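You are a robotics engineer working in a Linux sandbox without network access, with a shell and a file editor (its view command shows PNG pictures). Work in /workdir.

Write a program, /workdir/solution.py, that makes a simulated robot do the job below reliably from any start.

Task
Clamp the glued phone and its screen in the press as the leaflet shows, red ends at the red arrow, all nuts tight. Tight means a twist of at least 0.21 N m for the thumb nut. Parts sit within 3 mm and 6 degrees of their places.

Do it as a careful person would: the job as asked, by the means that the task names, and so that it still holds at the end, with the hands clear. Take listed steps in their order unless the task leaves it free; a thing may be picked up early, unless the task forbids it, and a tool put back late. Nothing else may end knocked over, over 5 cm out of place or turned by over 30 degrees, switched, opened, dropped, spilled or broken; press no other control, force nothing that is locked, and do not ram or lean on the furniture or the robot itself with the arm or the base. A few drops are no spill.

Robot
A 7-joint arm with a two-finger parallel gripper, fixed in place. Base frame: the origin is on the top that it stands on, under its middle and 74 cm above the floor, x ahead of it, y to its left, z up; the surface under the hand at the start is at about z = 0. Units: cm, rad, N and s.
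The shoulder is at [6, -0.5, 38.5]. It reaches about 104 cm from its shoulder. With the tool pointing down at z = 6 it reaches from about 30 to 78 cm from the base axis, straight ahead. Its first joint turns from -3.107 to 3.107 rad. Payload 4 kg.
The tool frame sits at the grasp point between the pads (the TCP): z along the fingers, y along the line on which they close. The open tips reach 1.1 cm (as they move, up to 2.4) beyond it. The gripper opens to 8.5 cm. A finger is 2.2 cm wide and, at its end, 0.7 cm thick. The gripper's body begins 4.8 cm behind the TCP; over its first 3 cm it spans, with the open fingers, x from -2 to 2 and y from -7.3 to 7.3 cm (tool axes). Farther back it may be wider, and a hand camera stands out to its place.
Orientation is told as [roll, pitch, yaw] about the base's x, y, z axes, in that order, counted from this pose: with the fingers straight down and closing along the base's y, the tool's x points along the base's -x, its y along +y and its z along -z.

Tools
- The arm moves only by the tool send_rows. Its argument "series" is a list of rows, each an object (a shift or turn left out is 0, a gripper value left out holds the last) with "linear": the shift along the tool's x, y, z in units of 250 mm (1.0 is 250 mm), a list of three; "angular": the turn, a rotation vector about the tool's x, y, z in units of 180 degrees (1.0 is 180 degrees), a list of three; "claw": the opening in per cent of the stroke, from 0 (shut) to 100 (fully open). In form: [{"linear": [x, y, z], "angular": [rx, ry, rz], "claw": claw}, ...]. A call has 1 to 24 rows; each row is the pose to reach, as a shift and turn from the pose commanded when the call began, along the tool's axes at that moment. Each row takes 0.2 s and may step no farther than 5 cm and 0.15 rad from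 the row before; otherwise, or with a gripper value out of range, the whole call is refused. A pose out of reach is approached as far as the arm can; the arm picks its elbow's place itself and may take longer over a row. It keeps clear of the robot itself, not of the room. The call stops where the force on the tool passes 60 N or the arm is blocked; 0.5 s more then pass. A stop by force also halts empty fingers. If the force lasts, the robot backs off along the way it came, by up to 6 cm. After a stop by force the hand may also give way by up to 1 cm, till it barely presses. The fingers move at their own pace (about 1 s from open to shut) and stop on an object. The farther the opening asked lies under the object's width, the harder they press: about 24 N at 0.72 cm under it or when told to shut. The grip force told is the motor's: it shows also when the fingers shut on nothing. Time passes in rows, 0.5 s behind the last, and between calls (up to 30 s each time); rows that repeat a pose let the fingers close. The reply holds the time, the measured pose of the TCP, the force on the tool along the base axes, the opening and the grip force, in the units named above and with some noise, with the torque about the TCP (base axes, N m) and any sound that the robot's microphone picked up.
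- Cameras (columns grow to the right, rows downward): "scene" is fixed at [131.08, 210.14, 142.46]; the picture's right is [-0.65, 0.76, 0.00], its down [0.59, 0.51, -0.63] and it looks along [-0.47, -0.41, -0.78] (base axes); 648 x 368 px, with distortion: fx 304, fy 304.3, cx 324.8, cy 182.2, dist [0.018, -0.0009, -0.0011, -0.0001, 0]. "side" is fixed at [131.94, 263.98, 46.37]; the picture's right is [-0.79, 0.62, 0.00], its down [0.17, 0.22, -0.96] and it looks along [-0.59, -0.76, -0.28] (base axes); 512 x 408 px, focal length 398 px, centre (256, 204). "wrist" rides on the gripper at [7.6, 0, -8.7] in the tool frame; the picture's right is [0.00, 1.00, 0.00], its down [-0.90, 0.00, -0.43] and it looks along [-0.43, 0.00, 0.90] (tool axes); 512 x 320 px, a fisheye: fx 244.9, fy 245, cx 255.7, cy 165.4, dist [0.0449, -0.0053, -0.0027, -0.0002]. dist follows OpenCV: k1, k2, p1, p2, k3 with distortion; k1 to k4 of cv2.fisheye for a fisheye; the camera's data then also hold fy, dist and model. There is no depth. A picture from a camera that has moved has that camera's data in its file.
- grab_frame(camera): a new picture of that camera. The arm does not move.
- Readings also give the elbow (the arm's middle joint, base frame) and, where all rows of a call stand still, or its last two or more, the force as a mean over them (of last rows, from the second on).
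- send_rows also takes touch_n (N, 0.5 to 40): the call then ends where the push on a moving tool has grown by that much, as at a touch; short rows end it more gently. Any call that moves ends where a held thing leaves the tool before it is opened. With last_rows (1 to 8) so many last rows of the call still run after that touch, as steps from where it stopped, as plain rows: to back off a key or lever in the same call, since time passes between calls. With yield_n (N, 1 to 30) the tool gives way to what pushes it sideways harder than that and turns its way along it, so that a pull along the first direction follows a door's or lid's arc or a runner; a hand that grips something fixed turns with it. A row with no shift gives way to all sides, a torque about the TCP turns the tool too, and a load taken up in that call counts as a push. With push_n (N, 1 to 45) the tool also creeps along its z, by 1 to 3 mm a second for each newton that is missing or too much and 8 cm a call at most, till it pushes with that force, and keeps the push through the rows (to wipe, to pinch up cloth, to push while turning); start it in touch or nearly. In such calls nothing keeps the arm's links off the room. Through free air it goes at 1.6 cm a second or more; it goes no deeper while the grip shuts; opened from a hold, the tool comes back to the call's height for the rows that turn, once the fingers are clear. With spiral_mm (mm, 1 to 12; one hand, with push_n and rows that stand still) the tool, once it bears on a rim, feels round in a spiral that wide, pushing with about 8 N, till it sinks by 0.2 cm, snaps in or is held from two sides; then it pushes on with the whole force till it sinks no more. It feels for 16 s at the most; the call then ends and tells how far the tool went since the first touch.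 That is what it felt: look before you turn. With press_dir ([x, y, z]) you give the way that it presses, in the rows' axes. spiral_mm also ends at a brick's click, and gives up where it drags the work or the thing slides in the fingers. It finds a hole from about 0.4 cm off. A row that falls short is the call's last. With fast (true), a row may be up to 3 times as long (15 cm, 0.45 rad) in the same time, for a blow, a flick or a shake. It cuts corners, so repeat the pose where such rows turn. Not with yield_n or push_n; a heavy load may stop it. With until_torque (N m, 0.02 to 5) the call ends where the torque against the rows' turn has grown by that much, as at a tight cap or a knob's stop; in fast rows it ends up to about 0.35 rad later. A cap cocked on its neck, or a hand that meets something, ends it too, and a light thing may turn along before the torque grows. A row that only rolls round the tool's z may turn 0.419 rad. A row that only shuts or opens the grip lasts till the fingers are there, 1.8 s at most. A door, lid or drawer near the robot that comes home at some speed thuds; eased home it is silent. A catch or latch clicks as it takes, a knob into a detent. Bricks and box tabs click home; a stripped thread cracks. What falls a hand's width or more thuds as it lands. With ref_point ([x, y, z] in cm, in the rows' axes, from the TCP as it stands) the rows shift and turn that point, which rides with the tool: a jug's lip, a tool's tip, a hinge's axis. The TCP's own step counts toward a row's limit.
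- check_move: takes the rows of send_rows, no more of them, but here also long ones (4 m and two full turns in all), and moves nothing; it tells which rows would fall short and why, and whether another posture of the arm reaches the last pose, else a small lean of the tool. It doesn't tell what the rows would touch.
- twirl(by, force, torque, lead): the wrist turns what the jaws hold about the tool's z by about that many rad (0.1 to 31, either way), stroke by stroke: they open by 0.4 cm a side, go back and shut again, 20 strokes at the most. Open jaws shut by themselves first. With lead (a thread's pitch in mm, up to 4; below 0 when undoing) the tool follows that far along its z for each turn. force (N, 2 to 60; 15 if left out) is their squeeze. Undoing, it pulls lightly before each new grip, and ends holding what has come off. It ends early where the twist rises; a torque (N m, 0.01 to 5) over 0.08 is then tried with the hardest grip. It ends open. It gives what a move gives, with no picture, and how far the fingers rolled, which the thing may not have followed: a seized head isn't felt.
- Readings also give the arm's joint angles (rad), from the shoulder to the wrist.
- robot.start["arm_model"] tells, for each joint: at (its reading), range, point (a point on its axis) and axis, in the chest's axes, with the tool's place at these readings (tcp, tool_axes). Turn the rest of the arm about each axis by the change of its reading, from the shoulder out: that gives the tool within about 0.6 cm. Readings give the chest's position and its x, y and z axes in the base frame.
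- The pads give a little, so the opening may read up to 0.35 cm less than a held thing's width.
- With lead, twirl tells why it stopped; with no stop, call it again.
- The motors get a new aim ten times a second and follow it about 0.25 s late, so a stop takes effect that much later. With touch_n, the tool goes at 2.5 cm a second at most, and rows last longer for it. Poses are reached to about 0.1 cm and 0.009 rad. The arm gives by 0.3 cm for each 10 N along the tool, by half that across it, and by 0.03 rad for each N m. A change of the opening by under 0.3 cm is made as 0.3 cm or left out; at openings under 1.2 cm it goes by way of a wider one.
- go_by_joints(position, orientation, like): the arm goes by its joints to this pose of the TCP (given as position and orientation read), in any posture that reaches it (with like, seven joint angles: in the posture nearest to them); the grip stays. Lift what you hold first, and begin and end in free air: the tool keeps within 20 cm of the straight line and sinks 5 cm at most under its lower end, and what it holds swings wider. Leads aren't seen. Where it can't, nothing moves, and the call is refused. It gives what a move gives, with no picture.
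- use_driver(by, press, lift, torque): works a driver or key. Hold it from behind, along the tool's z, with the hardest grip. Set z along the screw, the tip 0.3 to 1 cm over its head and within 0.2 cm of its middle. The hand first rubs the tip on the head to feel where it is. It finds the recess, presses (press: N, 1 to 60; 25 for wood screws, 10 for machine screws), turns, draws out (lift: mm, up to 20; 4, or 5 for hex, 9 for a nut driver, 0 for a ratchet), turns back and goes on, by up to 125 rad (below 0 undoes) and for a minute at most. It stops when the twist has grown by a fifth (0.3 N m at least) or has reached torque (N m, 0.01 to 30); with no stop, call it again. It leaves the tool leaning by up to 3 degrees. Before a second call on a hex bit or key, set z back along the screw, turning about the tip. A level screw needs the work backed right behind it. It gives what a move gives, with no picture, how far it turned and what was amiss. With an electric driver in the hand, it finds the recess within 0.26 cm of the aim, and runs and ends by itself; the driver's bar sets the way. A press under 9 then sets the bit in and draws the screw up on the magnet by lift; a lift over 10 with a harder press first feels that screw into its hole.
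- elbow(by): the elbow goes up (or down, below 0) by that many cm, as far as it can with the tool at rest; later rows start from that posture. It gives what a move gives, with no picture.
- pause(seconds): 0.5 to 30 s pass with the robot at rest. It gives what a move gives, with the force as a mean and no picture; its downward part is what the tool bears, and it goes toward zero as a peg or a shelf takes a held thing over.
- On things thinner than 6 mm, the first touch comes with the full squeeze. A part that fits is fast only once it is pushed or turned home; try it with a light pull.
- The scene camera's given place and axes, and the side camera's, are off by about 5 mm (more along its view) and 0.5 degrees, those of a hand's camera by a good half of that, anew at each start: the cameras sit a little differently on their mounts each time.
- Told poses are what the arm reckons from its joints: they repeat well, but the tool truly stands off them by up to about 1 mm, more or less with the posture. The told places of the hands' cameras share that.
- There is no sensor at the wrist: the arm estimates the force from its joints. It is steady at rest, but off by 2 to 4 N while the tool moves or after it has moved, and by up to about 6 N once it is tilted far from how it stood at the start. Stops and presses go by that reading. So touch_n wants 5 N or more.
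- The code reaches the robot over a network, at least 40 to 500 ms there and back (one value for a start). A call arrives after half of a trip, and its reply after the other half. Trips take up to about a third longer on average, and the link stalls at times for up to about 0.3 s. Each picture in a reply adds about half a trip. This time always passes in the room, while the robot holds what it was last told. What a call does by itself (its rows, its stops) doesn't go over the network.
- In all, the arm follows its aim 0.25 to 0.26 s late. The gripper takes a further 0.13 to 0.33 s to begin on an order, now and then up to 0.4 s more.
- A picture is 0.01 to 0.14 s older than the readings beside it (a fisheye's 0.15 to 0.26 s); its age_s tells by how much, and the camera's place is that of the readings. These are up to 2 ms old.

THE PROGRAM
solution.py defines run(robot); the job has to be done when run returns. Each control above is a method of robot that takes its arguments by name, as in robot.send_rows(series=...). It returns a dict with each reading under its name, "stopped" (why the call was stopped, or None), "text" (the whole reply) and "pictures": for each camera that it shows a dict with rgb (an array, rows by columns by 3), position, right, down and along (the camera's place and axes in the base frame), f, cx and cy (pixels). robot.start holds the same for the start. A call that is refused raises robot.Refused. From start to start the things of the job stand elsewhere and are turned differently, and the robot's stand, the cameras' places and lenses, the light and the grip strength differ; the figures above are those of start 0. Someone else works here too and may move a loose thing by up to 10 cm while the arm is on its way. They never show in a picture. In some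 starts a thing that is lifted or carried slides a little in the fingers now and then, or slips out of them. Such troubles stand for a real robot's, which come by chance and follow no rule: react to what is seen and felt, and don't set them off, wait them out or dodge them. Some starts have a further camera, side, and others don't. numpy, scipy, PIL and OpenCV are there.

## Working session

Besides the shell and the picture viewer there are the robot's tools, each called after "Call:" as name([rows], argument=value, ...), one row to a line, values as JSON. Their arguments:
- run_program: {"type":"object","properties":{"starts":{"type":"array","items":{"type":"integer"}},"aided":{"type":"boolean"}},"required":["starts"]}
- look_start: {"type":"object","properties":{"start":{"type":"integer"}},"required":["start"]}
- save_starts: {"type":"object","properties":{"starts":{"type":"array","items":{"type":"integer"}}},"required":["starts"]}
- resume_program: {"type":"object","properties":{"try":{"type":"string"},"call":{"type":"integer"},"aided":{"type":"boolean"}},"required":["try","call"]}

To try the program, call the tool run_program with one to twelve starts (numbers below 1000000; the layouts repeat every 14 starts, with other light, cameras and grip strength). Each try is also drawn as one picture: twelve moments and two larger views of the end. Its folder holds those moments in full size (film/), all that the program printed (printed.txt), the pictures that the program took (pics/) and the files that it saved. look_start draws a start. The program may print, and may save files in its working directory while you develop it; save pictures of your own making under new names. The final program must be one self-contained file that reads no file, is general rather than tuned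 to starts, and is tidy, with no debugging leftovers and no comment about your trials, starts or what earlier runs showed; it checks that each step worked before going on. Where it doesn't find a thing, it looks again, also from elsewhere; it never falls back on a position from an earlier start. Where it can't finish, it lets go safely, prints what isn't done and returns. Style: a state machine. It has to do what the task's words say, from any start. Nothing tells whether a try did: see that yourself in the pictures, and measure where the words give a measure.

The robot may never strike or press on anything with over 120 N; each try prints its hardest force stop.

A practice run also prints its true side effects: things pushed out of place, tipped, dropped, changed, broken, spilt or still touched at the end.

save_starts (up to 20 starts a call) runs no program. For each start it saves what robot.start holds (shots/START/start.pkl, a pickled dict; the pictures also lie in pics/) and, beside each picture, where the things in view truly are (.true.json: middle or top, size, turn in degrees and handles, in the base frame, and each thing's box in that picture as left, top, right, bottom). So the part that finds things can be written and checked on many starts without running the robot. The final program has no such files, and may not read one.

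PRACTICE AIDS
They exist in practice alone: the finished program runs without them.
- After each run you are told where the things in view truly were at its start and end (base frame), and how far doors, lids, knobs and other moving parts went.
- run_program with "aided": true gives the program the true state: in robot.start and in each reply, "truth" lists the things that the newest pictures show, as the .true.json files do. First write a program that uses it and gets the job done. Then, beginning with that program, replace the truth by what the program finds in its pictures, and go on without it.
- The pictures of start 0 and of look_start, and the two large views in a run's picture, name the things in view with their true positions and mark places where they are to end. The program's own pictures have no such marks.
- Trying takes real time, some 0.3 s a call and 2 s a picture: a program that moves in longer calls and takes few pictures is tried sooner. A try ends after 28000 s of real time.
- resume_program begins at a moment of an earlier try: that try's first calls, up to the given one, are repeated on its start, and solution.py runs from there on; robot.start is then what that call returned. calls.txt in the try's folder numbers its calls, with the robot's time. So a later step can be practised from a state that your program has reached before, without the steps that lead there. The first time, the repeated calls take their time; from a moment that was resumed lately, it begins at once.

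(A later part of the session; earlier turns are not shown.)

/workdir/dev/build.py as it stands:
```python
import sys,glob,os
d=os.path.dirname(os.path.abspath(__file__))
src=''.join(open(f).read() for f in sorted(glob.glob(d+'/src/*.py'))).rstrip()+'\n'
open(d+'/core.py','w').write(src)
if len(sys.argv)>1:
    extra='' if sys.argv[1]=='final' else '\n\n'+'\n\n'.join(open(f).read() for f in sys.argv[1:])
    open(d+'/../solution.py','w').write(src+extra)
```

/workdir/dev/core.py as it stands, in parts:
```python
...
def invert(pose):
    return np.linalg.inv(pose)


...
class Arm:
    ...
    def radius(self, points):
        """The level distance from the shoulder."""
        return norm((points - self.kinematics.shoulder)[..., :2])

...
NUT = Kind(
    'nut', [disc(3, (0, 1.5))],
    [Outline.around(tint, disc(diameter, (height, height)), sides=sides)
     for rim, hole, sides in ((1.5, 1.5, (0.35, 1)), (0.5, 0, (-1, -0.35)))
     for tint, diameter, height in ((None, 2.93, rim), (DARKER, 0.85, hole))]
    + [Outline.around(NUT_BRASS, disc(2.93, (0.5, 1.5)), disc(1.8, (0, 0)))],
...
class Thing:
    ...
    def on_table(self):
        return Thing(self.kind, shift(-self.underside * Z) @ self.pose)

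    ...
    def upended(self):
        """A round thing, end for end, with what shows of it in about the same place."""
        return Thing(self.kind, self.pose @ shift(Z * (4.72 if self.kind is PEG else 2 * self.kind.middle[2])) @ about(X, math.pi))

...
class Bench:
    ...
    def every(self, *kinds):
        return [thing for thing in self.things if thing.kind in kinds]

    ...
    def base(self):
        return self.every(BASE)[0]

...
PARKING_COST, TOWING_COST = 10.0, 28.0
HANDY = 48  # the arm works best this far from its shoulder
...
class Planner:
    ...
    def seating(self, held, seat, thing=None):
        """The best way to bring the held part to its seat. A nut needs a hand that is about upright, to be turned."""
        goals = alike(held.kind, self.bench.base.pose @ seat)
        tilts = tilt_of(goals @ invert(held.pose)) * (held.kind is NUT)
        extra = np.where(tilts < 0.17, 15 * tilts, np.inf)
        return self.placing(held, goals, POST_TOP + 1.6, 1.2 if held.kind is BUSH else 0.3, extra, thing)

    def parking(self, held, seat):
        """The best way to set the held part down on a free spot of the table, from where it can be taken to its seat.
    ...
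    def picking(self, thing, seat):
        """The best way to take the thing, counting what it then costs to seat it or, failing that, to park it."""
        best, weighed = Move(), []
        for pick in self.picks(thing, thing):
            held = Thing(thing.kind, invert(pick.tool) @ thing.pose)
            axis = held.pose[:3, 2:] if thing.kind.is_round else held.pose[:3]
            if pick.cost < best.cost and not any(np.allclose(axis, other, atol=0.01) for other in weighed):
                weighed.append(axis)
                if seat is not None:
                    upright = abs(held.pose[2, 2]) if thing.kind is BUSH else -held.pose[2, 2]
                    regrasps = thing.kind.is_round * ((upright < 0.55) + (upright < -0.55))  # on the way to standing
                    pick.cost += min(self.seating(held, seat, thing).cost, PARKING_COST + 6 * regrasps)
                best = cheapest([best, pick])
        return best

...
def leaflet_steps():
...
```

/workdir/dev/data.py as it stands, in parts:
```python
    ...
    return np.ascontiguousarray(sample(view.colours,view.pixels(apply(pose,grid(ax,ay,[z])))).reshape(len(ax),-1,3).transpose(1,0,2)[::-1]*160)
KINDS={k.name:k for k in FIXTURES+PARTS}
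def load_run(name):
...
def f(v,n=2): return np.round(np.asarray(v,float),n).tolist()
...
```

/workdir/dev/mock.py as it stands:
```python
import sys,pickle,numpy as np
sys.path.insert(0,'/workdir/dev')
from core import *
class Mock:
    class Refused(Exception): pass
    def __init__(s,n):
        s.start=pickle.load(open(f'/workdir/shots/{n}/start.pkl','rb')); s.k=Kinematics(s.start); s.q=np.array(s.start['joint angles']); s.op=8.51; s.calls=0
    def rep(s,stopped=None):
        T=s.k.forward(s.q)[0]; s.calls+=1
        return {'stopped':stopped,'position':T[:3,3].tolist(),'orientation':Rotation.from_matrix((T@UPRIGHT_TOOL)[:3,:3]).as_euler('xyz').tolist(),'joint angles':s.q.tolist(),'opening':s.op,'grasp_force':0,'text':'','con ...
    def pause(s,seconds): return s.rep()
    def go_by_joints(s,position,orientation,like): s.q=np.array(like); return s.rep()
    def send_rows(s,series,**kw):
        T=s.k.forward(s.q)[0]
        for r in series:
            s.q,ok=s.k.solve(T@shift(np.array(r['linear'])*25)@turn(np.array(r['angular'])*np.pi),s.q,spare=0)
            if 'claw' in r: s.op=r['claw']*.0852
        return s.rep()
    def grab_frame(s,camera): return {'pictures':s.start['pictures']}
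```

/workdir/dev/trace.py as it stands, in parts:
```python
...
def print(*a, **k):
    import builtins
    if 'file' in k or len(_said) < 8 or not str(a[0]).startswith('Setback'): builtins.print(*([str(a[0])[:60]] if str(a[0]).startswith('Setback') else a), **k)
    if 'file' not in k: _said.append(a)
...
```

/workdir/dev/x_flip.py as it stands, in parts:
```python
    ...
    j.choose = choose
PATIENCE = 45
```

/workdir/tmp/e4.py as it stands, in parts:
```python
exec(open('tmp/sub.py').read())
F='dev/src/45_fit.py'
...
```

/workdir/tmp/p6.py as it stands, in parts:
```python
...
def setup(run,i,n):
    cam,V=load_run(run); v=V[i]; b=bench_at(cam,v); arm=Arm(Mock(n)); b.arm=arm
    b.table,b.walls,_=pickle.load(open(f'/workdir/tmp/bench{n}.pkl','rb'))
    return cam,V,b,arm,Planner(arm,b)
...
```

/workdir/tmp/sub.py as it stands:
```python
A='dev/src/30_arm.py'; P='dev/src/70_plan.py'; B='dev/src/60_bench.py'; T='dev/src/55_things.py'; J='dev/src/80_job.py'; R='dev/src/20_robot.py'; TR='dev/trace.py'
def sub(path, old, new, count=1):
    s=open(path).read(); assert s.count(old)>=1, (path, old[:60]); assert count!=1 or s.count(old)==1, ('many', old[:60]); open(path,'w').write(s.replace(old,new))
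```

Call:
run_program(starts=[57,58,62,67], aided=true)

```text
start 57: the program ran to its end; ended at 866 s after 344 calls; force stops 0; side effects: none; picture: runs/025_start57/film.png
truly, at the start (base frame, cm): press base middle [47.6, 22.7, 4.1], turned -135.0 degrees; silicone pad middle [77.2, 49.1, 1.4], turned -36.0 degrees; glued phone middle [54.4, 51.7, 1.6], turned -149.0 degrees; new screen middle [67.7, 59.5, 1.3], turned -149.0 degrees; silicone pad middle [64.0, 37.3, 1.1], turned -100.0 degrees; clear press plate middle [35.2, -11.5, 1.9], turned -39.0 degrees; stop peg middle [37.2, 42.0, 1.9], turned 144.0 degrees; stop peg middle [36.0, 28.2, 1.9], turned -3.0 degrees; stop peg middle [58.1, 11.5, 1.9], turned 56.0 degrees; stop peg middle [40.4, 31.3, 1.9], turned 126.0 degrees; stop peg middle [35.9, 2.8, 1.9], turned 49.0 degrees; stop peg middle [15.2, 8.2, 1.9], turned -96.0 degrees; spring bush middle [32.3, 34.5, 0.7], turned -113.0 degrees; spring bush middle [26.4, 19.6, 0.7], turned -129.0 degrees; spring bush middle [56.4, 5.4, 0.7], turned 132.0 degrees; spring bush middle [23.9, 1.3, 0.7], turned 22.0 degrees
truly, at the end (base frame, cm): press base middle [47.6, 22.7, 4.1], turned -135.0 degrees; silicone pad middle [77.2, 49.1, 1.4], turned -36.0 degrees; glued phone middle [54.4, 51.7, 1.6], turned -149.0 degrees; new screen middle [43.3, 56.7, 0.1], turned -134.0 degrees; silicone pad middle [64.0, 37.3, 1.1], turned -100.0 degrees; clear press plate middle [35.2, -11.5, 1.9], turned -39.0 degrees; stop peg middle [37.2, 42.0, 1.9], turned 144.0 degrees; stop peg middle [36.0, 28.2, 1.9], turned -3.0 degrees; stop peg middle [58.1, 11.5, 1.9], turned 56.0 degrees; stop peg middle [40.4, 31.3, 1.9],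 turned 126.0 degrees; stop peg middle [35.9, 2.8, 1.9], turned 49.0 degrees; spring bush middle [32.3, 34.5, 0.7], turned -113.0 degrees; spring bush middle [56.4, 5.4, 0.7], turned 132.0 degrees; spring bush middle [23.9, 1.3, 0.7], turned 22.0 degrees; thumb nut middle [60.1, 16.6, 0.8], turned 127.0 degrees; thumb nut middle [47.9, 4.2, 0.8], turned -157.0 degrees
Setback: stopped in row 4: the held thing left the tool; the
Setback: stopped in row 5: the held thing left the tool; the
Setback: stopped in row 5: the held thing left the tool; the
Not done: putting in a nut, tightening the nuts, the final check.

start 58: the program ran to its end; ended at 774 s after 319 calls; force stops 0; side effects: none; picture: runs/025_start58/film.png
truly, at the start (base frame, cm): press base middle [53.4, 17.1, 4.1], turned -133.0 degrees; silicone pad middle [81.6, 19.8, 0.5], turned 63.0 degrees; glued phone middle [64.7, 38.3, 1.6], turned -148.0 degrees; new screen middle [91.0, 42.0, 0.9], turned 53.0 degrees; silicone pad middle [69.4, 30.7, 1.7], turned -148.0 degrees; clear press plate middle [28.3, -19.1, 1.9], turned -130.0 degrees; stop peg middle [48.6, 26.5, 1.9], turned -142.0 degrees; stop peg middle [25.8, -1.4, 1.9], turned -145.0 degrees; stop peg middle [64.7, -0.6, 1.9], turned 50.0 degrees; stop peg middle [55.6, 4.7, 1.9], turned 124.0 degrees; stop peg middle [44.0, -12.0, 1.9], turned 77.0 degrees; stop peg middle [45.6, 0.5, 1.9], turned 163.0 degrees; spring bush middle [67.9, 1.2, 0.7], turned -127.0 degrees; spring bush middle [14.1, -6.8, 0.7], turned 62.0 degrees; spring bush middle [39.0, 16.7, 0.7], turned 30.0 degrees; spring bush middle [53.1, -9.9, 0.7], turned -106.0 degrees
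truly, at the end (base frame, cm): press base middle [53.4, 17.1, 4.1], turned -133.0 degrees; silicone pad middle [81.6, 19.8, 0.5], turned 63.0 degrees; glued phone middle [65.1, 38.3, 1.6], turned -149.0 degrees; new screen middle [58.2, 49.6, 0.1], turned 32.0 degrees; silicone pad middle [69.7, 30.7, 1.7], turned -149.0 degrees; clear press plate middle [28.3, -19.1, 1.9], turned -130.0 degrees; stop peg middle [48.6, 26.5, 1.9], turned -142.0 degrees; stop peg middle [25.8, -1.4, 1.9], turned -145.0 degrees; stop peg middle [64.7, -0.6, 1.9], turned 50.0 degrees; stop peg middle [55.6, 4.7, 1.9], turned 124.0 degrees; stop peg middle [44.0, -12.0, 1.9], turned 77.0 degrees; stop peg middle [45.6, 0.5, 1.9], turned 163.0 degrees; spring bush middle [67.9, 1.2, 0.7], turned -127.0 degrees; spring bush middle [39.0, 16.7, 0.7], turned 30.0 degrees; thumb nut middle [71.9, 14.8, 0.8], turned 114.0 degrees; thumb nut middle [65.2, 12.6, 0.8], turned -142.0 degrees
Setback: stopped in row 11: the held thing left the tool; th
Setback: stopped in row 5: the held thing left the tool; the
Setback: the nut has left the fingers.
Not done: putting in a nut, tightening the nuts, the final check.

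start 62: the program ran to its end; ended at 1013 s after 353 calls; force stops 0; side effects: none; picture: runs/025_start62/film.png
truly, at the start (base frame, cm): press base middle [37.5, -2.0, 4.1], turned -148.0 degrees; silicone pad middle [22.9, 32.1, 1.4], turned 8.0 degrees; glued phone middle [22.4, 11.3, 1.6], turned -51.0 degrees; new screen middle [12.7, 23.2, 1.3], turned -51.0 degrees; silicone pad middle [36.7, 23.7, 0.8], turned -164.0 degrees; clear press plate middle [70.7, -12.5, 1.9], turned -50.0 degrees; stop peg middle [51.5, -7.4, 1.9], turned 123.0 degrees; stop peg middle [29.3, -20.9, 1.9], turned -1.0 degrees; stop peg middle [43.5, -15.7, 1.9], turned -10.0 degrees; stop peg middle [45.0, -32.3, 1.9], turned -9.0 degrees; stop peg middle [42.6, -22.7, 1.9], turned 56.0 degrees; stop peg middle [34.3, -19.6, 1.9], turned -5.0 degrees; spring bush middle [63.3, -27.3, 0.7], turned -73.0 degrees; spring bush middle [67.9, -36.6, 0.7], turned 65.0 degrees; spring bush middle [59.8, -15.5, 0.7], turned 42.0 degrees; spring bush middle [66.4, -31.9, 0.7], turned -170.0 degrees
truly, at the end (base frame, cm): press base middle [37.5, -2.0, 4.1], turned -148.0 degrees; silicone pad middle [22.9, 32.1, 1.4], turned 8.0 degrees; glued phone middle [22.4, 11.3, 1.6], turned -51.0 degrees; new screen middle [1.6, 33.7, 0.1], turned -135.0 degrees; silicone pad middle [36.7, 23.7, 0.8], turned -164.0 degrees; clear press plate middle [70.7, -12.5, 1.9], turned -50.0 degrees; stop peg middle [51.5, -7.4, 1.9], turned 123.0 degrees; stop peg middle [29.3, -20.9, 1.9], turned -1.0 degrees; stop peg middle [43.5, -15.7, 1.9], turned -10.0 degrees; stop peg middle [45.0, -32.3, 1.9], turned -9.0 degrees; spring bush middle [63.3, -27.3, 0.7],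 turned -73.0 degrees; spring bush middle [67.9, -36.6, 0.7], turned 65.0 degrees; spring bush middle [59.8, -15.5, 0.7], turned 42.0 degrees; spring bush middle [66.4, -31.9, 0.7], turned -170.0 degrees; thumb nut middle [53.9, 14.8, 0.8], turned 111.0 degrees; thumb nut middle [48.7, 11.1, 0.8], turned 58.0 degrees
Setback: the held thing left the tool; the commanded pose is
Not done: putting in a nut, tightening the nuts, the final check.

start 67: the program ran to its end; ended at 923 s after 366 calls; force stops 0; side effects: none; picture: runs/025_start67/film.png
truly, at the start (base frame, cm): press base middle [49.4, 15.6, 4.1], turned -139.0 degrees; silicone pad middle [95.3, 27.8, 1.2], turned 142.0 degrees; glued phone middle [56.0, 38.4, 0.4], turned 23.0 degrees; new screen middle [85.3, 40.1, 1.3], turned -146.0 degrees; silicone pad middle [70.3, 25.2, 1.7], turned 125.0 degrees; clear press plate middle [37.7, -23.6, 1.9], turned 51.0 degrees; stop peg middle [65.2, 4.7, 1.9], turned -15.0 degrees; stop peg middle [27.3, -18.6, 1.9], turned 68.0 degrees; stop peg middle [67.5, 1.9, 1.9], turned 18.0 degrees; stop peg middle [37.9, 18.6, 1.9], turned 98.0 degrees; stop peg middle [43.9, -9.7, 1.9], turned 40.0 degrees; stop peg middle [24.7, -21.2, 1.9], turned -102.0 degrees; spring bush middle [29.2, 18.1, 0.7], turned -43.0 degrees; spring bush middle [55.4, -10.8, 0.7], turned -51.0 degrees; spring bush middle [24.8, -3.4, 0.7], turned 83.0 degrees; spring bush middle [17.5, -4.6, 0.7], turned -179.0 degrees
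truly, at the end (base frame, cm): press base middle [49.4, 15.6, 4.1], turned -139.0 degrees; silicone pad middle [95.3, 27.8, 1.2], turned 142.0 degrees; glued phone middle [56.0, 38.4, 0.4], turned 23.0 degrees; new screen middle [56.2, 51.7, 0.1], turned -165.0 degrees; silicone pad middle [70.3, 25.2, 1.7], turned 125.0 degrees; clear press plate middle [37.7, -23.6, 1.9], turned 51.0 degrees; stop peg middle [65.2, 4.7, 1.9], turned -15.0 degrees; stop peg middle [67.5, 1.9, 1.9], turned 18.0 degrees; stop peg middle [37.9, 18.6, 1.9], turned 98.0 degrees; spring bush middle [55.4, -10.8, 0.7], turned -51.0 degrees; spring bush middle [24.8, -3.4, 0.7], turned 83.0 degrees; spring bush middle [17.5, -4.6, 0.7], turned -179.0 degrees; thumb nut middle [65.5, 9.9, 0.8], turned 141.0 degrees; thumb nut middle [70.1, 7.7, 0.8], turned -26.0 degrees; thumb nut middle [60.3, 6.8, 0.8], turned 122.0 degrees; thumb nut middle [60.0, -2.6, 0.8], turned 165.0 degrees
Setback: stopped in row 12: the held thing left the tool; th
Setback: stopped in row 4: the held thing left the tool; the
Setback: the nut is not where it was.
Not done: putting in a nut, tightening the nuts, the final check.
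```

```bash
cd /workdir; for r in 57 58 62 67; do echo == $r; grep -c "missed the screen" runs/025_start$r/log.txt; awk '/^TAKE/{f=1} /MIRRORED/{exit} f&&/touch_n.: 8/{l=$0} f&&/claw.: 57/{print l; print $0; f=0}' runs/025_start$r/log.txt | sed -E 's/.*t [0-9]+ \[[-0-9.]+, [-0-9.]+, //; s/F \[[-0-9.]+, [-0-9.]+, /F/' | tr '\n' '|' | cut -c1-330; echo; done; ./lg 025_start62 | sed -n '/MIRRORED/,$p' | grep -v -E '^  #|^RECOVER' | cut -c1-150 | head -90
```

```text
== 57
0
3.25] F-1.0] g 0.0 op 7.72 |3.26] F-0.0] g 37.2 op 5.88 |1.69] F-1.0] g 0.0 op 7.8 |1.93] F3.0] g 34.7 op 5.88 |1.63] F-0.0] g 0.1 op 7.76 |1.93] F5.0] g 34.5 op 5.92 |1.69] F-2.0] g 0.0 op 7.76 |1.93] F1.0] g 34.9 op 5.92 |

== 58
0
3.2] F0.0] g 0.0 op 7.81 |3.27] F2.0] g 20.6 op 5.92 |1.64] F1.0] g 0.2 op 7.81 |1.84] F5.0] g 21.7 op 5.89 |1.78] F1.0] g 0.1 op 7.81 |1.88] F3.0] g 21.1 op 5.92 |

== 62
0
3.21] F2.0] g 0.1 op 7.73 |3.24] F3.0] g 24.9 op 5.89 |1.58] F1.0] g 0.0 op 7.8 |1.89] F6.0] g 23.1 op 5.89 |1.67] F2.0] g 0.0 op 7.8 |1.92] F6.0] g 23.7 op 5.91 |1.75] F1.0] g 0.0 op 7.8 |1.92] F6.0] g 23.1 op 5.89 |

== 67
0
3.22] F1.0] g 0.1 op 7.71 |3.26] F2.0] g 33.1 op 5.89 |1.67] F0.0] g 0.1 op 7.81 |1.93] F4.0] g 31.7 op 5.89 |1.6] F1.0] g 0.1 op 7.81 |1.91] F4.0] g 30.9 op 5.89 |1.67] F1.0] g 0.1 op 7.81 |1.92] F4.0] g 30.9 op 5.89 |

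MIRRORED
CHOOSE #151 nut left 1 (316s)
  move cost 16.0 at [53.7,-2.2,2.6] lean 4 q [0,0.8,0,1.6,0,0.8,0.3] 
TAKE #151 nut left 1 (322s)
  fit nut v31x1 s=1.00 d=[0.01,0.06,0] r=[0,0,0.3] z=1.50 err [-4.03,-9.54,-0.05] yaw 0.0 tilt 0.0/0
  fit nut v31x1 s=0.92 d=[-0.19,-0.05,0] r=[0,0,-0.2] z=0.00 err [-4.23,-9.59,-0.05] yaw 0.0 tilt 0.0/0
  fit nut v31x1 s=1.00 d=[0,0,0] r=[0,0,0.3] z=1.50 err [-4.03,-9.54,-0.05] yaw 0.0 tilt 0.0/0
  fit nut v31x1 s=0.91 d=[-0.19,-0.05,0] r=[0,0,-0.2] z=-0.00 err [-4.23,-9.59,-0.05] yaw 0.0 tilt 0.0/0
  fit nut v32x1 s=0.96 d=[0.01,-0.02,0] r=[0,0,-0.4] z=1.49 err [4.97,-13.26,-0.06] yaw 0.0 tilt 0.0/0
  fit nut v32x1 s=0.85 d=[-0.27,-0.08,0.02] r=[0,0,0] z=0.01 err [4.7,-13.33,-0.04] yaw 0.0 tilt 0.0/0
  fit nut v32x2 s=0.98 d=[0,0.01,0] r=[0,0,-0.6] z=1.49 err [4.97,-13.25,-0.06] yaw 0.0 tilt 0.0/0
  fit nut v32x2 s=0.77 d=[-0.22,-0.05,0.02] r=[0,0,0.4] z=0.01 err [4.75,-13.3,-0.04] yaw 0.0 tilt 0.0/0
CARRY #164 nut left 1 (343s)
  fit nut v33x1 s=1.00 d=[-0.04,0,-0.03] r=[-0.2,0.3,0] z=12.41 err [-3.63,-9.53,10.86] yaw 0.0 tilt 0.4/0
PARK #166 nut left 1 (345s)
  fit nut v34x1 s=0.87 d=[0,-0.01,-0.01] r=[0.2,-0.2,0] z=7.98 err [-0.08,0,-0.07] yaw 0.0 tilt 0.3/0
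CHOOSE #173 nut left 1 (396s)
  move cost 16.0 at [60.1,0,2.5] lean 0 q [0,0.8,0,1.5,0,0.8,0] 
TAKE #173 nut left 1 (399s)
  fit nut v35x1 s=0.83 d=[0.01,0.09,0] r=[0,0,0.3] z=1.50 err [11.39,-10.97,-0.05] yaw 0.0 tilt 0.2/0
  fit nut v35x1 s=0.74 d=[-0.16,-0.02,0.01] r=[0,0,-0.8] z=0.01 err [11.23,-10.99,-0.04] yaw 0.0 tilt 0.2/0
  fit nut v35x1 s=0.83 d=[0,0,0] r=[0,0,0.3] z=1.51 err [11.39,-10.97,-0.04] yaw 0.0 tilt 0.2/0
  fit nut v35x1 s=0.75 d=[-0.16,-0.02,0.01] r=[0,0,-0.9] z=0.01 err [11.23,-10.99,-0.04] yaw 0.0 tilt 0.2/0
  fit nut v36x1 s=0.93 d=[0.05,-0.04,0] r=[0,0,1.8] z=1.51 err [6.24,-14.71,-0.04] yaw 0.0 tilt 0.2/0
  fit nut v36x1 s=0.83 d=[-0.25,0,0.02] r=[0,0,-1.1] z=0.03 err [5.99,-14.71,-0.02] yaw 0.0 tilt 0.2/0
  fit nut v36x2 s=0.90 d=[-0.02,0,-0.01] r=[0,0,0.3] z=1.49 err [6.22,-14.7,-0.06] yaw 0.0 tilt 0.2/0
  fit nut v36x2 s=0.79 d=[-0.21,0.01,0.03] r=[0,0,-0.6] z=0.02 err [6,-14.69,-0.03] yaw 0.0 tilt 0.2/0
CARRY #184 nut left 1 (416s)
  fit nut v37x1 s=0.79 d=[0.01,0.02,0.08] r=[-0.1,-0.6,0] z=12.47 err [6.3,-14.69,10.92] yaw 0.0 tilt 0.6/0
PARK #186 nut left 1 (418s)
  fit nut v38x1 s=0.86 d=[-0.05,0,-0.09] r=[0,0.4,0] z=7.91 err [11.25,-11.06,6.36] yaw 0.0 tilt 0.4/0
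CHOOSE #193 nut left 1 (506s)
  move cost 16.0 at [60.1,0,2.5] lean 0 q [0,0.8,0,1.5,0,0.8,0] 
TAKE #193 nut left 1 (508s)
  fit nut v39x1 s=0.83 d=[0.01,0.09,0] r=[0,0,0.1] z=1.50 err [11.36,-10.96,-0.05] yaw 0.0 tilt 0.3/0
  fit nut v39x1 s=0.74 d=[-0.16,-0.01,0.01] r=[0,0,-1.1] z=0.01 err [11.2,-10.97,-0.04] yaw 0.0 tilt 0.3/0
  fit nut v39x1 s=0.83 d=[0,0,0] r=[0,0,0.1] z=1.51 err [11.37,-10.96,-0.04] yaw 0.0 tilt 0.3/0
  fit nut v39x1 s=0.74 d=[-0.16,-0.01,0.01] r=[0,0,-1.1] z=0.01 err [11.21,-10.97,-0.04] yaw 0.0 tilt 0.3/0
  fit nut v40x1 s=0.97 d=[0.03,-0.01,0] r=[0,0,1.1] z=1.50 err [6.19,-14.67,-0.05] yaw 0.0 tilt 0.3/0
  fit nut v40x1 s=0.85 d=[-0.25,0,0.02] r=[0,0,-0.6] z=0.02 err [5.95,-14.67,-0.03] yaw 0.0 tilt 0.3/0
  fit nut v40x2 s=0.91 d=[-0.01,0,-0.01] r=[0,0,0.6] z=1.50 err [6.18,-14.67,-0.05] yaw 0.0 tilt 0.3/0
  fit nut v40x2 s=0.80 d=[-0.21,0,0.03] r=[0,0,-1] z=0.02 err [5.98,-14.67,-0.03] yaw 0.0 tilt 0.3/0
CARRY #204 nut left 1 (522s)
  fit nut v41x1 s=0.84 d=[-0.04,0.01,-0.01] r=[-0.1,0.2,0] z=12.52 err [11.36,-11.03,10.97] yaw 0.0 tilt 0.5/0
PARK #206 nut left 1 (524s)
  fit nut v42x1 s=0.88 d=[0,0,-0.03] r=[0,0.3,0] z=7.98 err [6.08,-14.79,6.43] yaw 0.0 tilt 0.4/0
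CHOOSE #213 nut left 1 (603s)
  move cost 16.0 at [60,0.1,2.5] lean 0 q [0,0.8,0,1.5,0,0.8,0] 
TAKE #213 nut left 1 (605s)
  fit nut v43x1 s=0.82 d=[0,0.04,0] r=[0,0,0] z=1.50 err [11.32,-10.98,-0.05] yaw 0.0 tilt 0.3/0
  fit nut v43x1 s=0.74 d=[-0.16,-0.01,0.01] r=[0,0,-0.9] z=0.01 err [11.16,-10.99,-0.04] yaw 0.0 tilt 0.3/0
  fit nut v43x1 s=0.82 d=[0,0,0] r=[0,0,0.1] z=1.50 err [11.32,-10.98,-0.05] yaw 0.0 tilt 0.3/0
  fit nut v43x1 s=0.74 d=[-0.16,-0.01,0.01] r=[0,0,-0.7] z=0.01 err [11.16,-10.99,-0.04] yaw 0.0 tilt 0.3/0
  fit nut v44x1 s=0.94 d=[0.02,-0.02,0] r=[0,0,1.1] z=1.50 err [6.14,-14.7,-0.05] yaw 0.0 tilt 0.3/0
  fit nut v44x1 s=0.80 d=[-0.25,0,0.02] r=[0,0,-1.5] z=0.02 err [5.89,-14.69,-0.03] yaw 0.0 tilt 0.3/0
  fit nut v44x2 s=0.90 d=[-0.01,0,-0.01] r=[0,0,0.6] z=1.50 err [6.13,-14.7,-0.05] yaw 0.0 tilt 0.3/0
  fit nut v44x2 s=0.78 d=[-0.21,0,0.03] r=[0,0,-0.9] z=0.03 err [5.92,-14.69,-0.02] yaw 0.0 tilt 0.3/0
CARRY #224 nut left 1 (621s)
  fit nut v45x1 s=0.85 d=[-0.04,0.02,0] r=[-0.1,-0.4,0] z=12.63 err [11.28,-10.98,11.08] yaw 0.0 tilt 0.4/0
PARK #226 nut left 1 (624s)
  fit nut v46x1 s=0.87 d=[0,0.01,-0.02] r=[-0.1,0.3,0] z=7.96 err [6.11,-14.76,6.41] yaw 0.0 tilt 0.4/0
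CHOOSE #233 nut left 1 (692s)
  move cost 16.0 at [60,0,2.5] lean 0 q [0,0.8,0,1.5,0,0.8,0] 
TAKE #233 nut left 1 (695s)
  fit nut v47x1 s=0.84 d=[0.02,0,0] r=[0,0,0.4] z=1.50 err [11.32,-11.1,-0.05] yaw 0.0 tilt 0.2/0
  fit nut v47x1 s=0.76 d=[-0.16,-0.01,0.01] r=[0,0,-0.9] z=0.01 err [11.16,-11.11,-0.04] yaw 0.0 tilt 0.2/0
  fit nut v47x1 s=0.84 d=[0,0,0] r=[0,0,0.3] z=1.50 err [11.32,-11.1,-0.05] yaw 0.0 tilt 0.2/0
  fit nut v47x1 s=0.75 d=[-0.16,-0.01,0.01] r=[0,0,-0.8] z=0.01 err [11.16,-11.11,-0.04] yaw 0.0 tilt 0.2/0
  fit nut v48x1 s=0.96 d=[0.05,-0.01,0] r=[0,0,1.4] z=1.50 err [6.18,-14.81,-0.05] yaw 0.0 tilt 0.2/0
  fit nut v48x1 s=0.86 d=[-0.24,-0.01,0.02] r=[0,0,-0.9] z=0.02 err [5.93,-14.82,-0.03] yaw 0.0 tilt 0.2/0
  fit nut v48x2 s=0.91 d=[-0.02,0,-0.01] r=[0,0,0.3] z=1.49 err [6.16,-14.81,-0.06] yaw 0.0 tilt 0.2/0
  fit nut v48x2 s=0.81 d=[-0.21,0,0.03] r=[0,0,-0.8] z=0.02 err [5.94,-14.81,-0.03] yaw 0.0 tilt 0.2/0
CARRY #244 nut left 1 (709s)
  fit nut v49x1 s=0.81 d=[-0.02,0.01,-0.03] r=[0,0.3,0] z=12.45 err [11.26,-11.09,10.9] yaw 0.0 tilt 0.2/0
PARK #246 nut left 1 (711s)
  fit nut v50x1 s=0.85 d=[0.01,0.01,0] r=[0,0,0] z=8.01 err [6.14,-14.76,6.46] yaw 0.0 tilt 0.3/0
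CHOOSE #253 nut left 1 (790s)
  move cost 16.0 at [60.1,0,2.5] lean 0 q [0,0.8,0,1.5,0,0.8,0] 
TAKE #253 nut left 1 (794s)
  fit nut v51x1 s=0.85 d=[0.04,0.04,0] r=[0,0,-0.1] z=1.50 err [11.39,-11.05,-0.05] yaw 0.0 tilt 0.4/0
  fit nut v51x1 s=0.75 d=[-0.16,0,0.01] r=[0,0,-1] z=0.01 err [11.23,-11.05,-0.04] yaw 0.0 tilt 0.4/0
  fit nut v51x1 s=0.84 d=[0,0,0] r=[0,0,-0.2] z=1.50 err [11.39,-11.05,-0.05] yaw 0.0 tilt 0.4/0
  fit nut v51x1 s=0.75 d=[-0.16,0,0.01] r=[0,0,-0.9] z=0.01 err [11.23,-11.05,-0.04] yaw 0.0 tilt 0.4/0
  fit nut v52x1 s=0.95 d=[0.01,-0.01,0] r=[0,0,0.9] z=1.50 err [6.2,-14.76,-0.05] yaw 0.0 tilt 0.4/0
  fit nut v52x1 s=0.84 d=[-0.24,0,0.02] r=[0,0,-0.5] z=0.02 err [5.96,-14.77,-0.03] yaw 0.0 tilt 0.4/0
  fit nut v52x2 s=0.89 d=[0,0,0] r=[0,0,1.5] z=1.50 err [6.2,-14.76,-0.05] yaw 0.0 tilt 0.4/0
  fit nut v52x2 s=0.79 d=[-0.21,0,0.03] r=[0,0,-0.9] z=0.03 err [5.99,-14.76,-0.02] yaw 0.0 tilt 0.4/0
CARRY #264 nut left 1 (810s)
  fit nut v53x1 s=0.86 d=[-0.08,0,0] r=[0,-0.1,0] z=12.48 err [11.26,-11.09,10.93] yaw 0.0 tilt 0.2/0
PARK #266 nut left 1 (812s)
```

```bash
cd /workdir; cat tmp/p6.py | head -30; cat > tmp/e5.py <<'EOF'
exec(open('tmp/sub.py').read())
sub(P,'''regrasps = thing.kind.is_round * ((upright < 0.55) + (upright < -0.55))  # on the way to standing''','''regrasps = thing.kind.is_round * sum(upright < limit for limit in (0.55, -0.55))  # till it stands''')
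EOF
python3 tmp/e5.py; python3 dev/build.py dev/trace.py dev/x_flip.py
```

```text
from data import *
from mock import Mock
import time
def setup(run,i,n):
    cam,V=load_run(run); v=V[i]; b=bench_at(cam,v); arm=Arm(Mock(n)); b.arm=arm
    b.table,b.walls,_=pickle.load(open(f'/workdir/tmp/bench{n}.pkl','rb'))
    return cam,V,b,arm,Planner(arm,b)
def say(m,t):
    if not m: return 'none'
    L=invert(t.pose)@m.tool
    return f'cost {m.cost:.1f} local {f(L[:3,3]+tip_reach(t.kind.width)*L[:3,2])} lean {np.degrees(tilt_of(m.tool)):.0f} op {m.opening} pull {None if m.pull is None else f(m.pull)} {m.presses}'
if __name__=='__main__':
  for run,i,n in (('022_start50',77,8),('022_start50',82,8),('022_start47',83,5),('022_start49',69,7)):
    cam,V,b,arm,pl=setup(run,i,n); t=b.every(SCREEN)[0]; tray=b.every(TRAY)[0]; b.follow(t,V[i-1:i+1]); t0=time.time()
    L=invert(tray.pose)@t.pose; print(run,i,vs_truth(V[i],SCREEN,t.pose),'corners in tray',f(apply(L,[(x,y,0) for x in (-6.2,6.2) for y in (-2.93,2.93)]),1))
    m=pl.picking(t,shift(3.1*Z)); print('   pick',say(m,t),f'{time.time()-t0:.0f}s')
    if m.cost>TOWING_COST: print('   tow',say(pl.towing(t),t),f'{time.time()-t0:.0f}s')
```

```bash
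cd /workdir; cat > tmp/p7.py <<'EOF'
import sys; sys.path.insert(0,'tmp')
from p6 import *
for run,i,n in (('024_start57',183,1),('025_start62',31,6),('025_start67',31,11)):
    cam,V,b,arm,pl=setup(run,i,n); t=min(b.every(NUT),key=lambda t:abs(arm.radius(t.middle)-48)); 
    if not t.is_upside_down: t.pose=t.upended().pose
    seat=min(leaflet_steps()[-4:-2] if n!=1 else leaflet_steps()[-2:], key=lambda s: abs(arm.radius((b.base.pose @ s.seat)[:3, 3]) - HANDY)).seat
    for k in range(5):
        t0=time.time(); m=pl.picking(t,seat); held=Thing(NUT,invert(m.tool)@t.pose); b.things.remove(t)
        print(run,f(t.middle,1),'axis',f(t.pose[:3,2]),'pick',f'{m.cost:.1f}','tool z',f(m.tool[:3,2]),f'{time.time()-t0:.0f}s')
        if pl.seating(held,seat).cost<PARKING_COST: print('  seat'); break
        t0=time.time(); m=pl.parking(held,seat); t=Thing(NUT,m.tool@held.pose); print('   park',f'{m.cost:.1f}','drop',f(t.underside),'tool z',f(m.tool[:3,2]),'y',f(m.tool[:3,1]),f'{time.time()-t0:.0f}s'); t=t.on_table(); b.things.append(t)
EOF
./py tmp/p7.py
```

```text
024_start57 [37.4, 1.0, 0.7] axis [0.0, -0.0, -1.0] pick 20.1 tool z [0.43, 0.75, -0.5] 2s
   park 12.0 drop -0.0 tool z [-0.36, -0.35, -0.87] y [0.68, -0.73, 0.01] 18s
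024_start57 [57.4, 7.8, 1.5] axis [-0.73, -0.68, 0.0] pick 11.2 tool z [0.43, 0.4, -0.81] 1s
   park 3.6 drop 0.74 tool z [0.78, -0.21, -0.59] y [-0.26, -0.97, -0.0] 4s
024_start57 [49.2, -20.9, 0.8] axis [-0.0, 0.0, 1.0] pick 1.1 tool z [0.02, 0.02, -1.0] 3s
  seatTraceback (most recent call last):
  File "/workdir/tmp/p7.py", line 4, in <module>
    cam,V,b,arm,pl=setup(run,i,n); t=min(b.every(NUT),key=lambda t:abs(arm.radius(t.middle)-48));
                   ~~~~~^^^^^^^^^
  File "/workdir/tmp/p6.py", line 5, in setup
    cam,V=load_run(run); v=V[i]; b=bench_at(cam,v); arm=Arm(Mock(n)); b.arm=arm
          ~~~~~~~~^^^^^
  File "/workdir/dev/data.py", line 49, in load_run
    v=View(cam,e['picture'],e['tool'],e['opening']); v.e=e; v.things=[Thing(KINDS[k],p) for k,p in e['things']]; v.seated=[Thing(KINDS[k],p) for k,p in e['seated']]
                                                                            ~~~~~^^^
KeyError: 'nut2'
```

```bash
cd /workdir; sed -i 's/\[1\] \* 4/[]/; s/PATIENCE = 45/PATIENCE = 35/' dev/x_flip.py; sed -i "s/^KINDS={k.name:k for k in FIXTURES+PARTS}/KINDS={k.name:k for k in FIXTURES+PARTS}; KINDS['nut2']=copy.copy(NUT)/" dev/data.py; python3 dev/build.py dev/trace.py dev/x_flip.py
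```

```text
(no output)
```

Call:
run_program(starts=[57,62,67], aided=true)

```text
start 57: the program ran to its end; ended at 528 s after 220 calls; force stops 0; side effects: gp nut2 is still touched; picture: runs/026_start57/film.png
truly, at the start (base frame, cm): press base middle [47.6, 22.7, 4.1], turned -135.0 degrees; silicone pad middle [77.2, 49.1, 1.4], turned -36.0 degrees; glued phone middle [54.4, 51.7, 1.6], turned -149.0 degrees; new screen middle [67.7, 59.5, 1.3], turned -149.0 degrees; silicone pad middle [64.0, 37.3, 1.1], turned -100.0 degrees; clear press plate middle [35.2, -11.5, 1.9], turned -39.0 degrees; stop peg middle [37.2, 42.0, 1.9], turned 144.0 degrees; stop peg middle [36.0, 28.2, 1.9], turned -3.0 degrees; stop peg middle [58.1, 11.5, 1.9], turned 56.0 degrees; stop peg middle [40.4, 31.3, 1.9], turned 126.0 degrees; stop peg middle [35.9, 2.8, 1.9], turned 49.0 degrees; stop peg middle [15.2, 8.2, 1.9], turned -96.0 degrees; spring bush middle [32.3, 34.5, 0.7], turned -113.0 degrees; spring bush middle [26.4, 19.6, 0.7], turned -129.0 degrees; spring bush middle [56.4, 5.4, 0.7], turned 132.0 degrees; spring bush middle [23.9, 1.3, 0.7], turned 22.0 degrees
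truly, at the end (base frame, cm): press base middle [47.6, 22.7, 4.1], turned -135.0 degrees; silicone pad middle [77.2, 49.1, 1.4], turned -36.0 degrees; glued phone middle [54.4, 51.7, 1.6], turned -149.0 degrees; new screen middle [67.7, 59.5, 1.3], turned -149.0 degrees; silicone pad middle [64.0, 37.3, 1.1], turned -100.0 degrees; clear press plate middle [35.2, -11.5, 1.9], turned -39.0 degrees; stop peg middle [37.2, 42.0, 1.9], turned 144.0 degrees; stop peg middle [36.0, 28.2, 1.9], turned -3.0 degrees; stop peg middle [40.4, 31.3, 1.9], turned 126.0 degrees; stop peg middle [35.9, 2.8, 1.9], turned 49.0 degrees; spring bush middle [32.3, 34.5, 0.7], turned -113.0 degrees; spring bush middle [26.4, 19.6, 0.7], turned -129.0 degrees; thumb nut middle [50.8, 32.3, 8.3], turned -98.0 degrees; thumb nut middle [39.1, 0.2, 0.8], turned 122.0 degrees; stacking board middle [63.3, 51.7, 0.6], turned -149.0 degrees; stop stand middle [29.0, 9.2, 0.8], turned -135.0 degrees
solution.py", line 1708, in run
    state = state() if self.effort < PATIENCE and count < MOST_STATES else self.give_up()
            ~~~~~^^
  File "solution.py", line 2257, in <lambda>
    j.leaflet = j.leaflet[-4:-3]; j.planner.sliding = lambda home: Move(); j.screw = lambda: j.let_go()
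                                                                                             ~~~~~~~~^^
  File "solution.py", line 1791, in let_go
    kind, self.bench.held = self.bench.held.kind, None
                            ^^^^^^^^^^^^^^^^^^^^
AttributeError: 'NoneType' object has no attribute 'kind'

start 62: the program ran to its end; ended at 613 s after 237 calls; force stops 0; side effects: gp nut3 is still touched; picture: runs/026_start62/film.png
truly, at the start (base frame, cm): press base middle [37.5, -2.0, 4.1], turned -148.0 degrees; silicone pad middle [22.9, 32.1, 1.4], turned 8.0 degrees; glued phone middle [22.4, 11.3, 1.6], turned -51.0 degrees; new screen middle [12.7, 23.2, 1.3], turned -51.0 degrees; silicone pad middle [36.7, 23.7, 0.8], turned -164.0 degrees; clear press plate middle [70.7, -12.5, 1.9], turned -50.0 degrees; stop peg middle [51.5, -7.4, 1.9], turned 123.0 degrees; stop peg middle [29.3, -20.9, 1.9], turned -1.0 degrees; stop peg middle [43.5, -15.7, 1.9], turned -10.0 degrees; stop peg middle [45.0, -32.3, 1.9], turned -9.0 degrees; stop peg middle [42.6, -22.7, 1.9], turned 56.0 degrees; stop peg middle [34.3, -19.6, 1.9], turned -5.0 degrees; spring bush middle [63.3, -27.3, 0.7], turned -73.0 degrees; spring bush middle [67.9, -36.6, 0.7], turned 65.0 degrees; spring bush middle [59.8, -15.5, 0.7], turned 42.0 degrees; spring bush middle [66.4, -31.9, 0.7], turned -170.0 degrees
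truly, at the end (base frame, cm): press base middle [37.5, -2.0, 4.1], turned -147.0 degrees; silicone pad middle [22.9, 32.1, 1.4], turned 8.0 degrees; glued phone middle [22.4, 11.3, 1.6], turned -51.0 degrees; new screen middle [12.7, 23.2, 1.3], turned -51.0 degrees; silicone pad middle [36.7, 23.7, 0.8], turned -164.0 degrees; clear press plate middle [70.7, -12.5, 1.9], turned -50.0 degrees; stop peg middle [51.5, -7.4, 1.9], turned 123.0 degrees; stop peg middle [43.5, -15.7, 1.9], turned -10.0 degrees; stop peg middle [42.6, -22.7, 1.9], turned 56.0 degrees; stop peg middle [34.3, -19.6, 1.9], turned -5.0 degrees; spring bush middle [63.3, -27.3, 0.7], turned -73.0 degrees; spring bush middle [67.9, -36.6, 0.7], turned 65.0 degrees; spring bush middle [59.8, -15.5, 0.7], turned 42.0 degrees; spring bush middle [66.4, -31.9, 0.7], turned -170.0 degrees; thumb nut middle [48.7, 11.1, 0.8], turned 58.0 degrees; thumb nut middle [57.7, 7.4, 0.8], turned 95.0 degrees
Setback: the nut is not where it was.
solution.py", line 1708, in run
    state = state() if self.effort < PATIENCE and count < MOST_STATES else self.give_up()
            ~~~~~^^
  File "solution.py", line 2257, in <lambda>
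    j.leaflet = j.leaflet[-4:-3]; j.planner.sliding = lambda home: Move(); j.screw = lambda: j.let_go()
                                                                                             ~~~~~~~~^^
  File "solution.py", line 1791, in let_go
    kind, self.bench.held = self.bench.held.kind, None
                            ^^^^^^^^^^^^^^^^^^^^
AttributeError: 'NoneType' object has no attribute 'kind'

start 67: the program ran to its end; ended at 533 s after 215 calls; force stops 0; side effects: gp nut3 is still touched; picture: runs/026_start67/film.png
truly, at the start (base frame, cm): press base middle [49.4, 15.6, 4.1], turned -139.0 degrees; silicone pad middle [95.3, 27.8, 1.2], turned 142.0 degrees; glued phone middle [56.0, 38.4, 0.4], turned 23.0 degrees; new screen middle [85.3, 40.1, 1.3], turned -146.0 degrees; silicone pad middle [70.3, 25.2, 1.7], turned 125.0 degrees; clear press plate middle [37.7, -23.6, 1.9], turned 51.0 degrees; stop peg middle [65.2, 4.7, 1.9], turned -15.0 degrees; stop peg middle [27.3, -18.6, 1.9], turned 68.0 degrees; stop peg middle [67.5, 1.9, 1.9], turned 18.0 degrees; stop peg middle [37.9, 18.6, 1.9], turned 98.0 degrees; stop peg middle [43.9, -9.7, 1.9], turned 40.0 degrees; stop peg middle [24.7, -21.2, 1.9], turned -102.0 degrees; spring bush middle [29.2, 18.1, 0.7], turned -43.0 degrees; spring bush middle [55.4, -10.8, 0.7], turned -51.0 degrees; spring bush middle [24.8, -3.4, 0.7], turned 83.0 degrees; spring bush middle [17.5, -4.6, 0.7], turned -179.0 degrees
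truly, at the end (base frame, cm): press base middle [49.4, 15.6, 4.1], turned -138.0 degrees; silicone pad middle [95.3, 27.8, 1.2], turned 142.0 degrees; glued phone middle [56.0, 38.4, 0.4], turned 23.0 degrees; new screen middle [85.3, 40.1, 1.3], turned -146.0 degrees; silicone pad middle [70.3, 25.2, 1.7], turned 125.0 degrees; clear press plate middle [37.7, -23.6, 1.9], turned 51.0 degrees; stop peg middle [65.2, 4.7, 1.9], turned -15.0 degrees; stop peg middle [67.5, 1.9, 1.9], turned 18.0 degrees; stop peg middle [37.9, 18.6, 1.9], turned 98.0 degrees; spring bush middle [29.2, 18.1, 0.7], turned -43.0 degrees; thumb nut middle [66.0, 16.2, 0.8], turned 145.0 degrees; thumb nut middle [70.1, 7.7, 0.8], turned -26.0 degrees; thumb nut middle [60.3, 6.8, 0.8], turned 122.0 degrees; thumb nut middle [53.2, 25.0, 8.3], turned -62.0 degrees; stop stand middle [36.1, 2.1, 0.8], turned -135.0 degrees; stacking board middle [81.5, 32.1, 0.6], turned -146.0 degrees
solution.py", line 1708, in run
    state = state() if self.effort < PATIENCE and count < MOST_STATES else self.give_up()
            ~~~~~^^
  File "solution.py", line 2257, in <lambda>
    j.leaflet = j.leaflet[-4:-3]; j.planner.sliding = lambda home: Move(); j.screw = lambda: j.let_go()
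                                                                                             ~~~~~~~~^^
  File "solution.py", line 1791, in let_go
    kind, self.bench.held = self.bench.held.kind, None
                            ^^^^^^^^^^^^^^^^^^^^
AttributeError: 'NoneType' object has no attribute 'kind'
```

```bash
cd /workdir; ./lg 026_start62 | sed -n '/MIRRORED/,$p' | grep -v -E '^  #|^RECOVER|^CHOOSE|File|  \^|~~' | cut -c1-140 | awk '!/fit nut/ || NR%1==0' | sed -E 's/ d=\[[^]]*\]//; s/ r=\[[^]]*\]//' | head -100
```

```text
MIRRORED
  move cost 22.0 at [53.7,-2.2,2.6] lean 4 q [0,0.8,0,1.6,0,0.8,0.3] 
TAKE #59 nut left 1 (139s)
   KEY mean force [1.02,-0.94,-0.75]
  fit nut v13x1 s=0.99 z=1.50 err [-4.04,-9.54,-0.05] yaw 0.0 tilt 0.0/0
  fit nut v13x1 s=0.92 z=0.00 err [-4.24,-9.59,-0.05] yaw 0.0 tilt 0.0/0
  fit nut v13x1 s=0.99 z=1.50 err [-4.04,-9.54,-0.05] yaw 0.0 tilt 0.0/0
  fit nut v13x1 s=0.92 z=0.00 err [-4.24,-9.59,-0.05] yaw 0.0 tilt 0.0/0
  fit nut v14x1 s=0.95 z=1.50 err [4.96,-13.28,-0.05] yaw 0.0 tilt 0.0/0
  fit nut v14x1 s=0.86 z=0.02 err [4.69,-13.36,-0.03] yaw 0.0 tilt 0.0/0
  fit nut v14x2 s=0.98 z=1.50 err [4.96,-13.26,-0.05] yaw 0.0 tilt 0.0/0
  fit nut v14x2 s=0.76 z=0.02 err [4.74,-13.31,-0.03] yaw 0.0 tilt 0.0/0
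CARRY #72 nut left 1 (165s)
  fit nut v15x1 s=0.99 z=12.36 err [5.24,-13.24,10.81] yaw 0.0 tilt 0.6/0
PARK #74 nut left 1 (167s)
  fit nut v16x1 s=0.86 z=7.98 
  move cost 19.4 at [54.8,-35.2,2.3] lean 60 q [-1.1,1.6,0,0.4,-0.9,1.8,2.2] 
TAKE #81 nut left 1 (229s)
  fit nut v17x1 s=1.00 z=1.50 
  fit nut v17x1 s=0.90 z=0.00 
  fit nut v17x1 s=1.00 z=1.50 
  fit nut v17x1 s=0.89 z=-0.00 
  fit nut v18x1 s=1.00 z=1.50 
  fit nut v18x1 s=0.90 z=0.01 
  fit nut v18x2 s=1.00 z=1.50 
  fit nut v18x2 s=0.86 z=0.01 
CARRY #94 nut left 1 (244s)
  fit nut v19x1 s=0.96 z=10.97 
PARK #96 nut left 1 (246s)
  fit nut v20x1 s=0.74 z=7.99 err [-3.67,-51.29,7.21] yaw 0.0 tilt 88.3/0
  move cost 11.2 at [44.9,-39.5,2.7] lean 36 q [-0.4,0.8,0.1,2,1.8,0.4,0.5] 
TAKE #105 nut left 1 (290s)
  fit nut v21x1 s=0.96 z=1.38 err [-13.07,-47.61,0.57] yaw 0.0 tilt 89.2/0
  fit nut v21x1 s=0.87 z=1.34 err [-12.98,-48.14,0.55] yaw 0.0 tilt 89.0/0
  fit nut v21x1 s=0.96 z=1.33 err [-13.06,-47.67,0.52] yaw 0.0 tilt 89.0/0
  fit nut v21x1 s=0.87 z=1.31 err [-12.98,-48.17,0.52] yaw 0.0 tilt 89.0/0
  fit nut v22x1 s=0.81 z=1.38 err [-13.06,-47.66,0.57] yaw 0.0 tilt 89.1/0
  fit nut v22x1 s=0.81 z=1.38 err [-12.98,-48.13,0.59] yaw 0.0 tilt 89.0/0
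  fit nut v22x2 s=0.83 z=1.42 err [-12.99,-48.05,0.64] yaw 0.0 tilt 88.8/0
  fit nut v22x2 s=0.87 z=1.44 err [-13.08,-47.57,0.62] yaw 0.0 tilt 88.7/0
CARRY #119 nut left 1 (308s)
  fit nut v23x1 s=0.71 z=11.87 err [-13.27,-44.36,11.07] yaw 0.0 tilt 89.7/0
PARK #121 nut left 1 (310s)
  fit nut v24x1 s=0.77 z=6.59 
RESTORED
  move cost 0.2 at [45.1,-40.1,2.6] lean 0 q [-0.8,0.9,0,1.4,0,0.9,1.6] 
TAKE #132 nut left 1 (338s)
  fit nut v25x1 s=0.85 z=-0.01 
  fit nut v25x1 s=0.95 z=1.49 
  fit nut v25x1 s=0.95 z=1.49 
  fit nut v25x1 s=0.86 z=-0.02 
  move cost 19.6 at [44,-41.1,2.3] lean 60 q [-1.5,1.4,-0.4,0.9,-0.5,1.5,2.3] 
TAKE #139 nut left 1 (345s)
  fit nut v26x1 s=0.99 z=1.49 
  fit nut v26x1 s=0.89 z=-0.02 
  fit nut v26x1 s=1.00 z=1.49 
  fit nut v26x1 s=0.89 z=-0.02 
  fit nut v27x1 s=0.00 z=1.49 
  fit nut v27x1 s=0.00 z=-0.01 
AFTER_SETBACK #147 nut left 1 (353s) the nut is not where it was
EXAMINE #149 nut left 1 (355s)
  things [('nut',[39.5,-41.4,0.7],0,'')]
  missing {} walls 2 seated 0 
  move cost 19.7 at [38.5,-42.4,2.3] lean 60 q [-1.6,1.4,-0.4,0.9,-0.4,1.6,2.3] 
TAKE #159 nut left 1 (372s)
  fit nut v31x1 s=0.92 z=1.48 
  fit nut v31x1 s=0.82 z=-0.02 
  fit nut v31x1 s=0.92 z=1.49 
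  fit nut v31x1 s=0.82 z=-0.02 
  fit nut v32x1 s=0.88 z=1.49 
  fit nut v32x1 s=0.76 z=-0.02 
  fit nut v32x2 s=0.88 z=1.49 
  fit nut v32x2 s=0.79 z=-0.01 
CARRY #171 nut left 1 (390s)
  fit nut v33x1 s=0.73 z=11.07 
PARK #173 nut left 1 (392s)
  fit nut v34x1 s=0.74 z=7.91 err [-3.65,-51.17,7.14] yaw 0.0 tilt 88.0/0
  move cost 11.2 at [44.9,-39.5,2.7] lean 36 q [-0.4,0.8,0.1,2,1.8,0.4,0.5] 
TAKE #182 nut left 1 (436s)
  fit nut v35x1 s=0.92 z=1.41 err [-12.59,-47.53,0.6] yaw 0.0 tilt 89.3/0
  fit nut v35x1 s=0.87 z=1.31 err [-12.65,-47.11,0.52] yaw 0.0 tilt 89.2/0
  fit nut v35x1 s=0.92 z=1.37 err [-12.58,-47.57,0.56] yaw 0.0 tilt 89.1/0
  fit nut v35x1 s=0.87 z=1.29 err [-12.65,-47.13,0.5] yaw 0.0 tilt 89.1/0
  fit nut v36x1 s=0.84 z=1.36 err [-12.56,-47.57,0.55] yaw 0.0 tilt 89.1/0
  fit nut v36x1 s=0.83 z=1.33 err [-12.64,-47.08,0.54] yaw 0.0 tilt 89.3/0
  fit nut v36x2 s=0.87 z=1.36 err [-12.56,-47.58,0.55] yaw 0.0 tilt 89.0/0
  fit nut v36x2 s=0.84 z=1.32 err [-12.64,-47.1,0.53] yaw 0.0 tilt 88.9/0
CARRY #196 nut left 1 (453s)
  fit nut v37x1 s=0.70 z=11.77 err [-13.19,-44.07,10.97] yaw 0.0 tilt 90.0/0
PARK #198 nut left 1 (455s)
  fit nut v38x1 s=0.79 z=6.62 
  move cost 0.2 at [45,-40.1,2.6] lean 0 q [-0.8,0.9,0,1.4,0,0.8,-2.1] 
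TAKE #209 nut left 1 (479s)
  fit nut v39x1 s=0.69 z=0.00 
  fit nut v39x1 s=0.62 z=1.51 
  fit nut v39x1 s=0.69 z=0.01 
  fit nut v39x1 s=0.61 z=1.51 
  fit nut v40x1 s=0.93 z=0.00 
  fit nut v40x1 s=0.83 z=1.52 
  fit nut v40x2 s=0.82 z=0.00 
```

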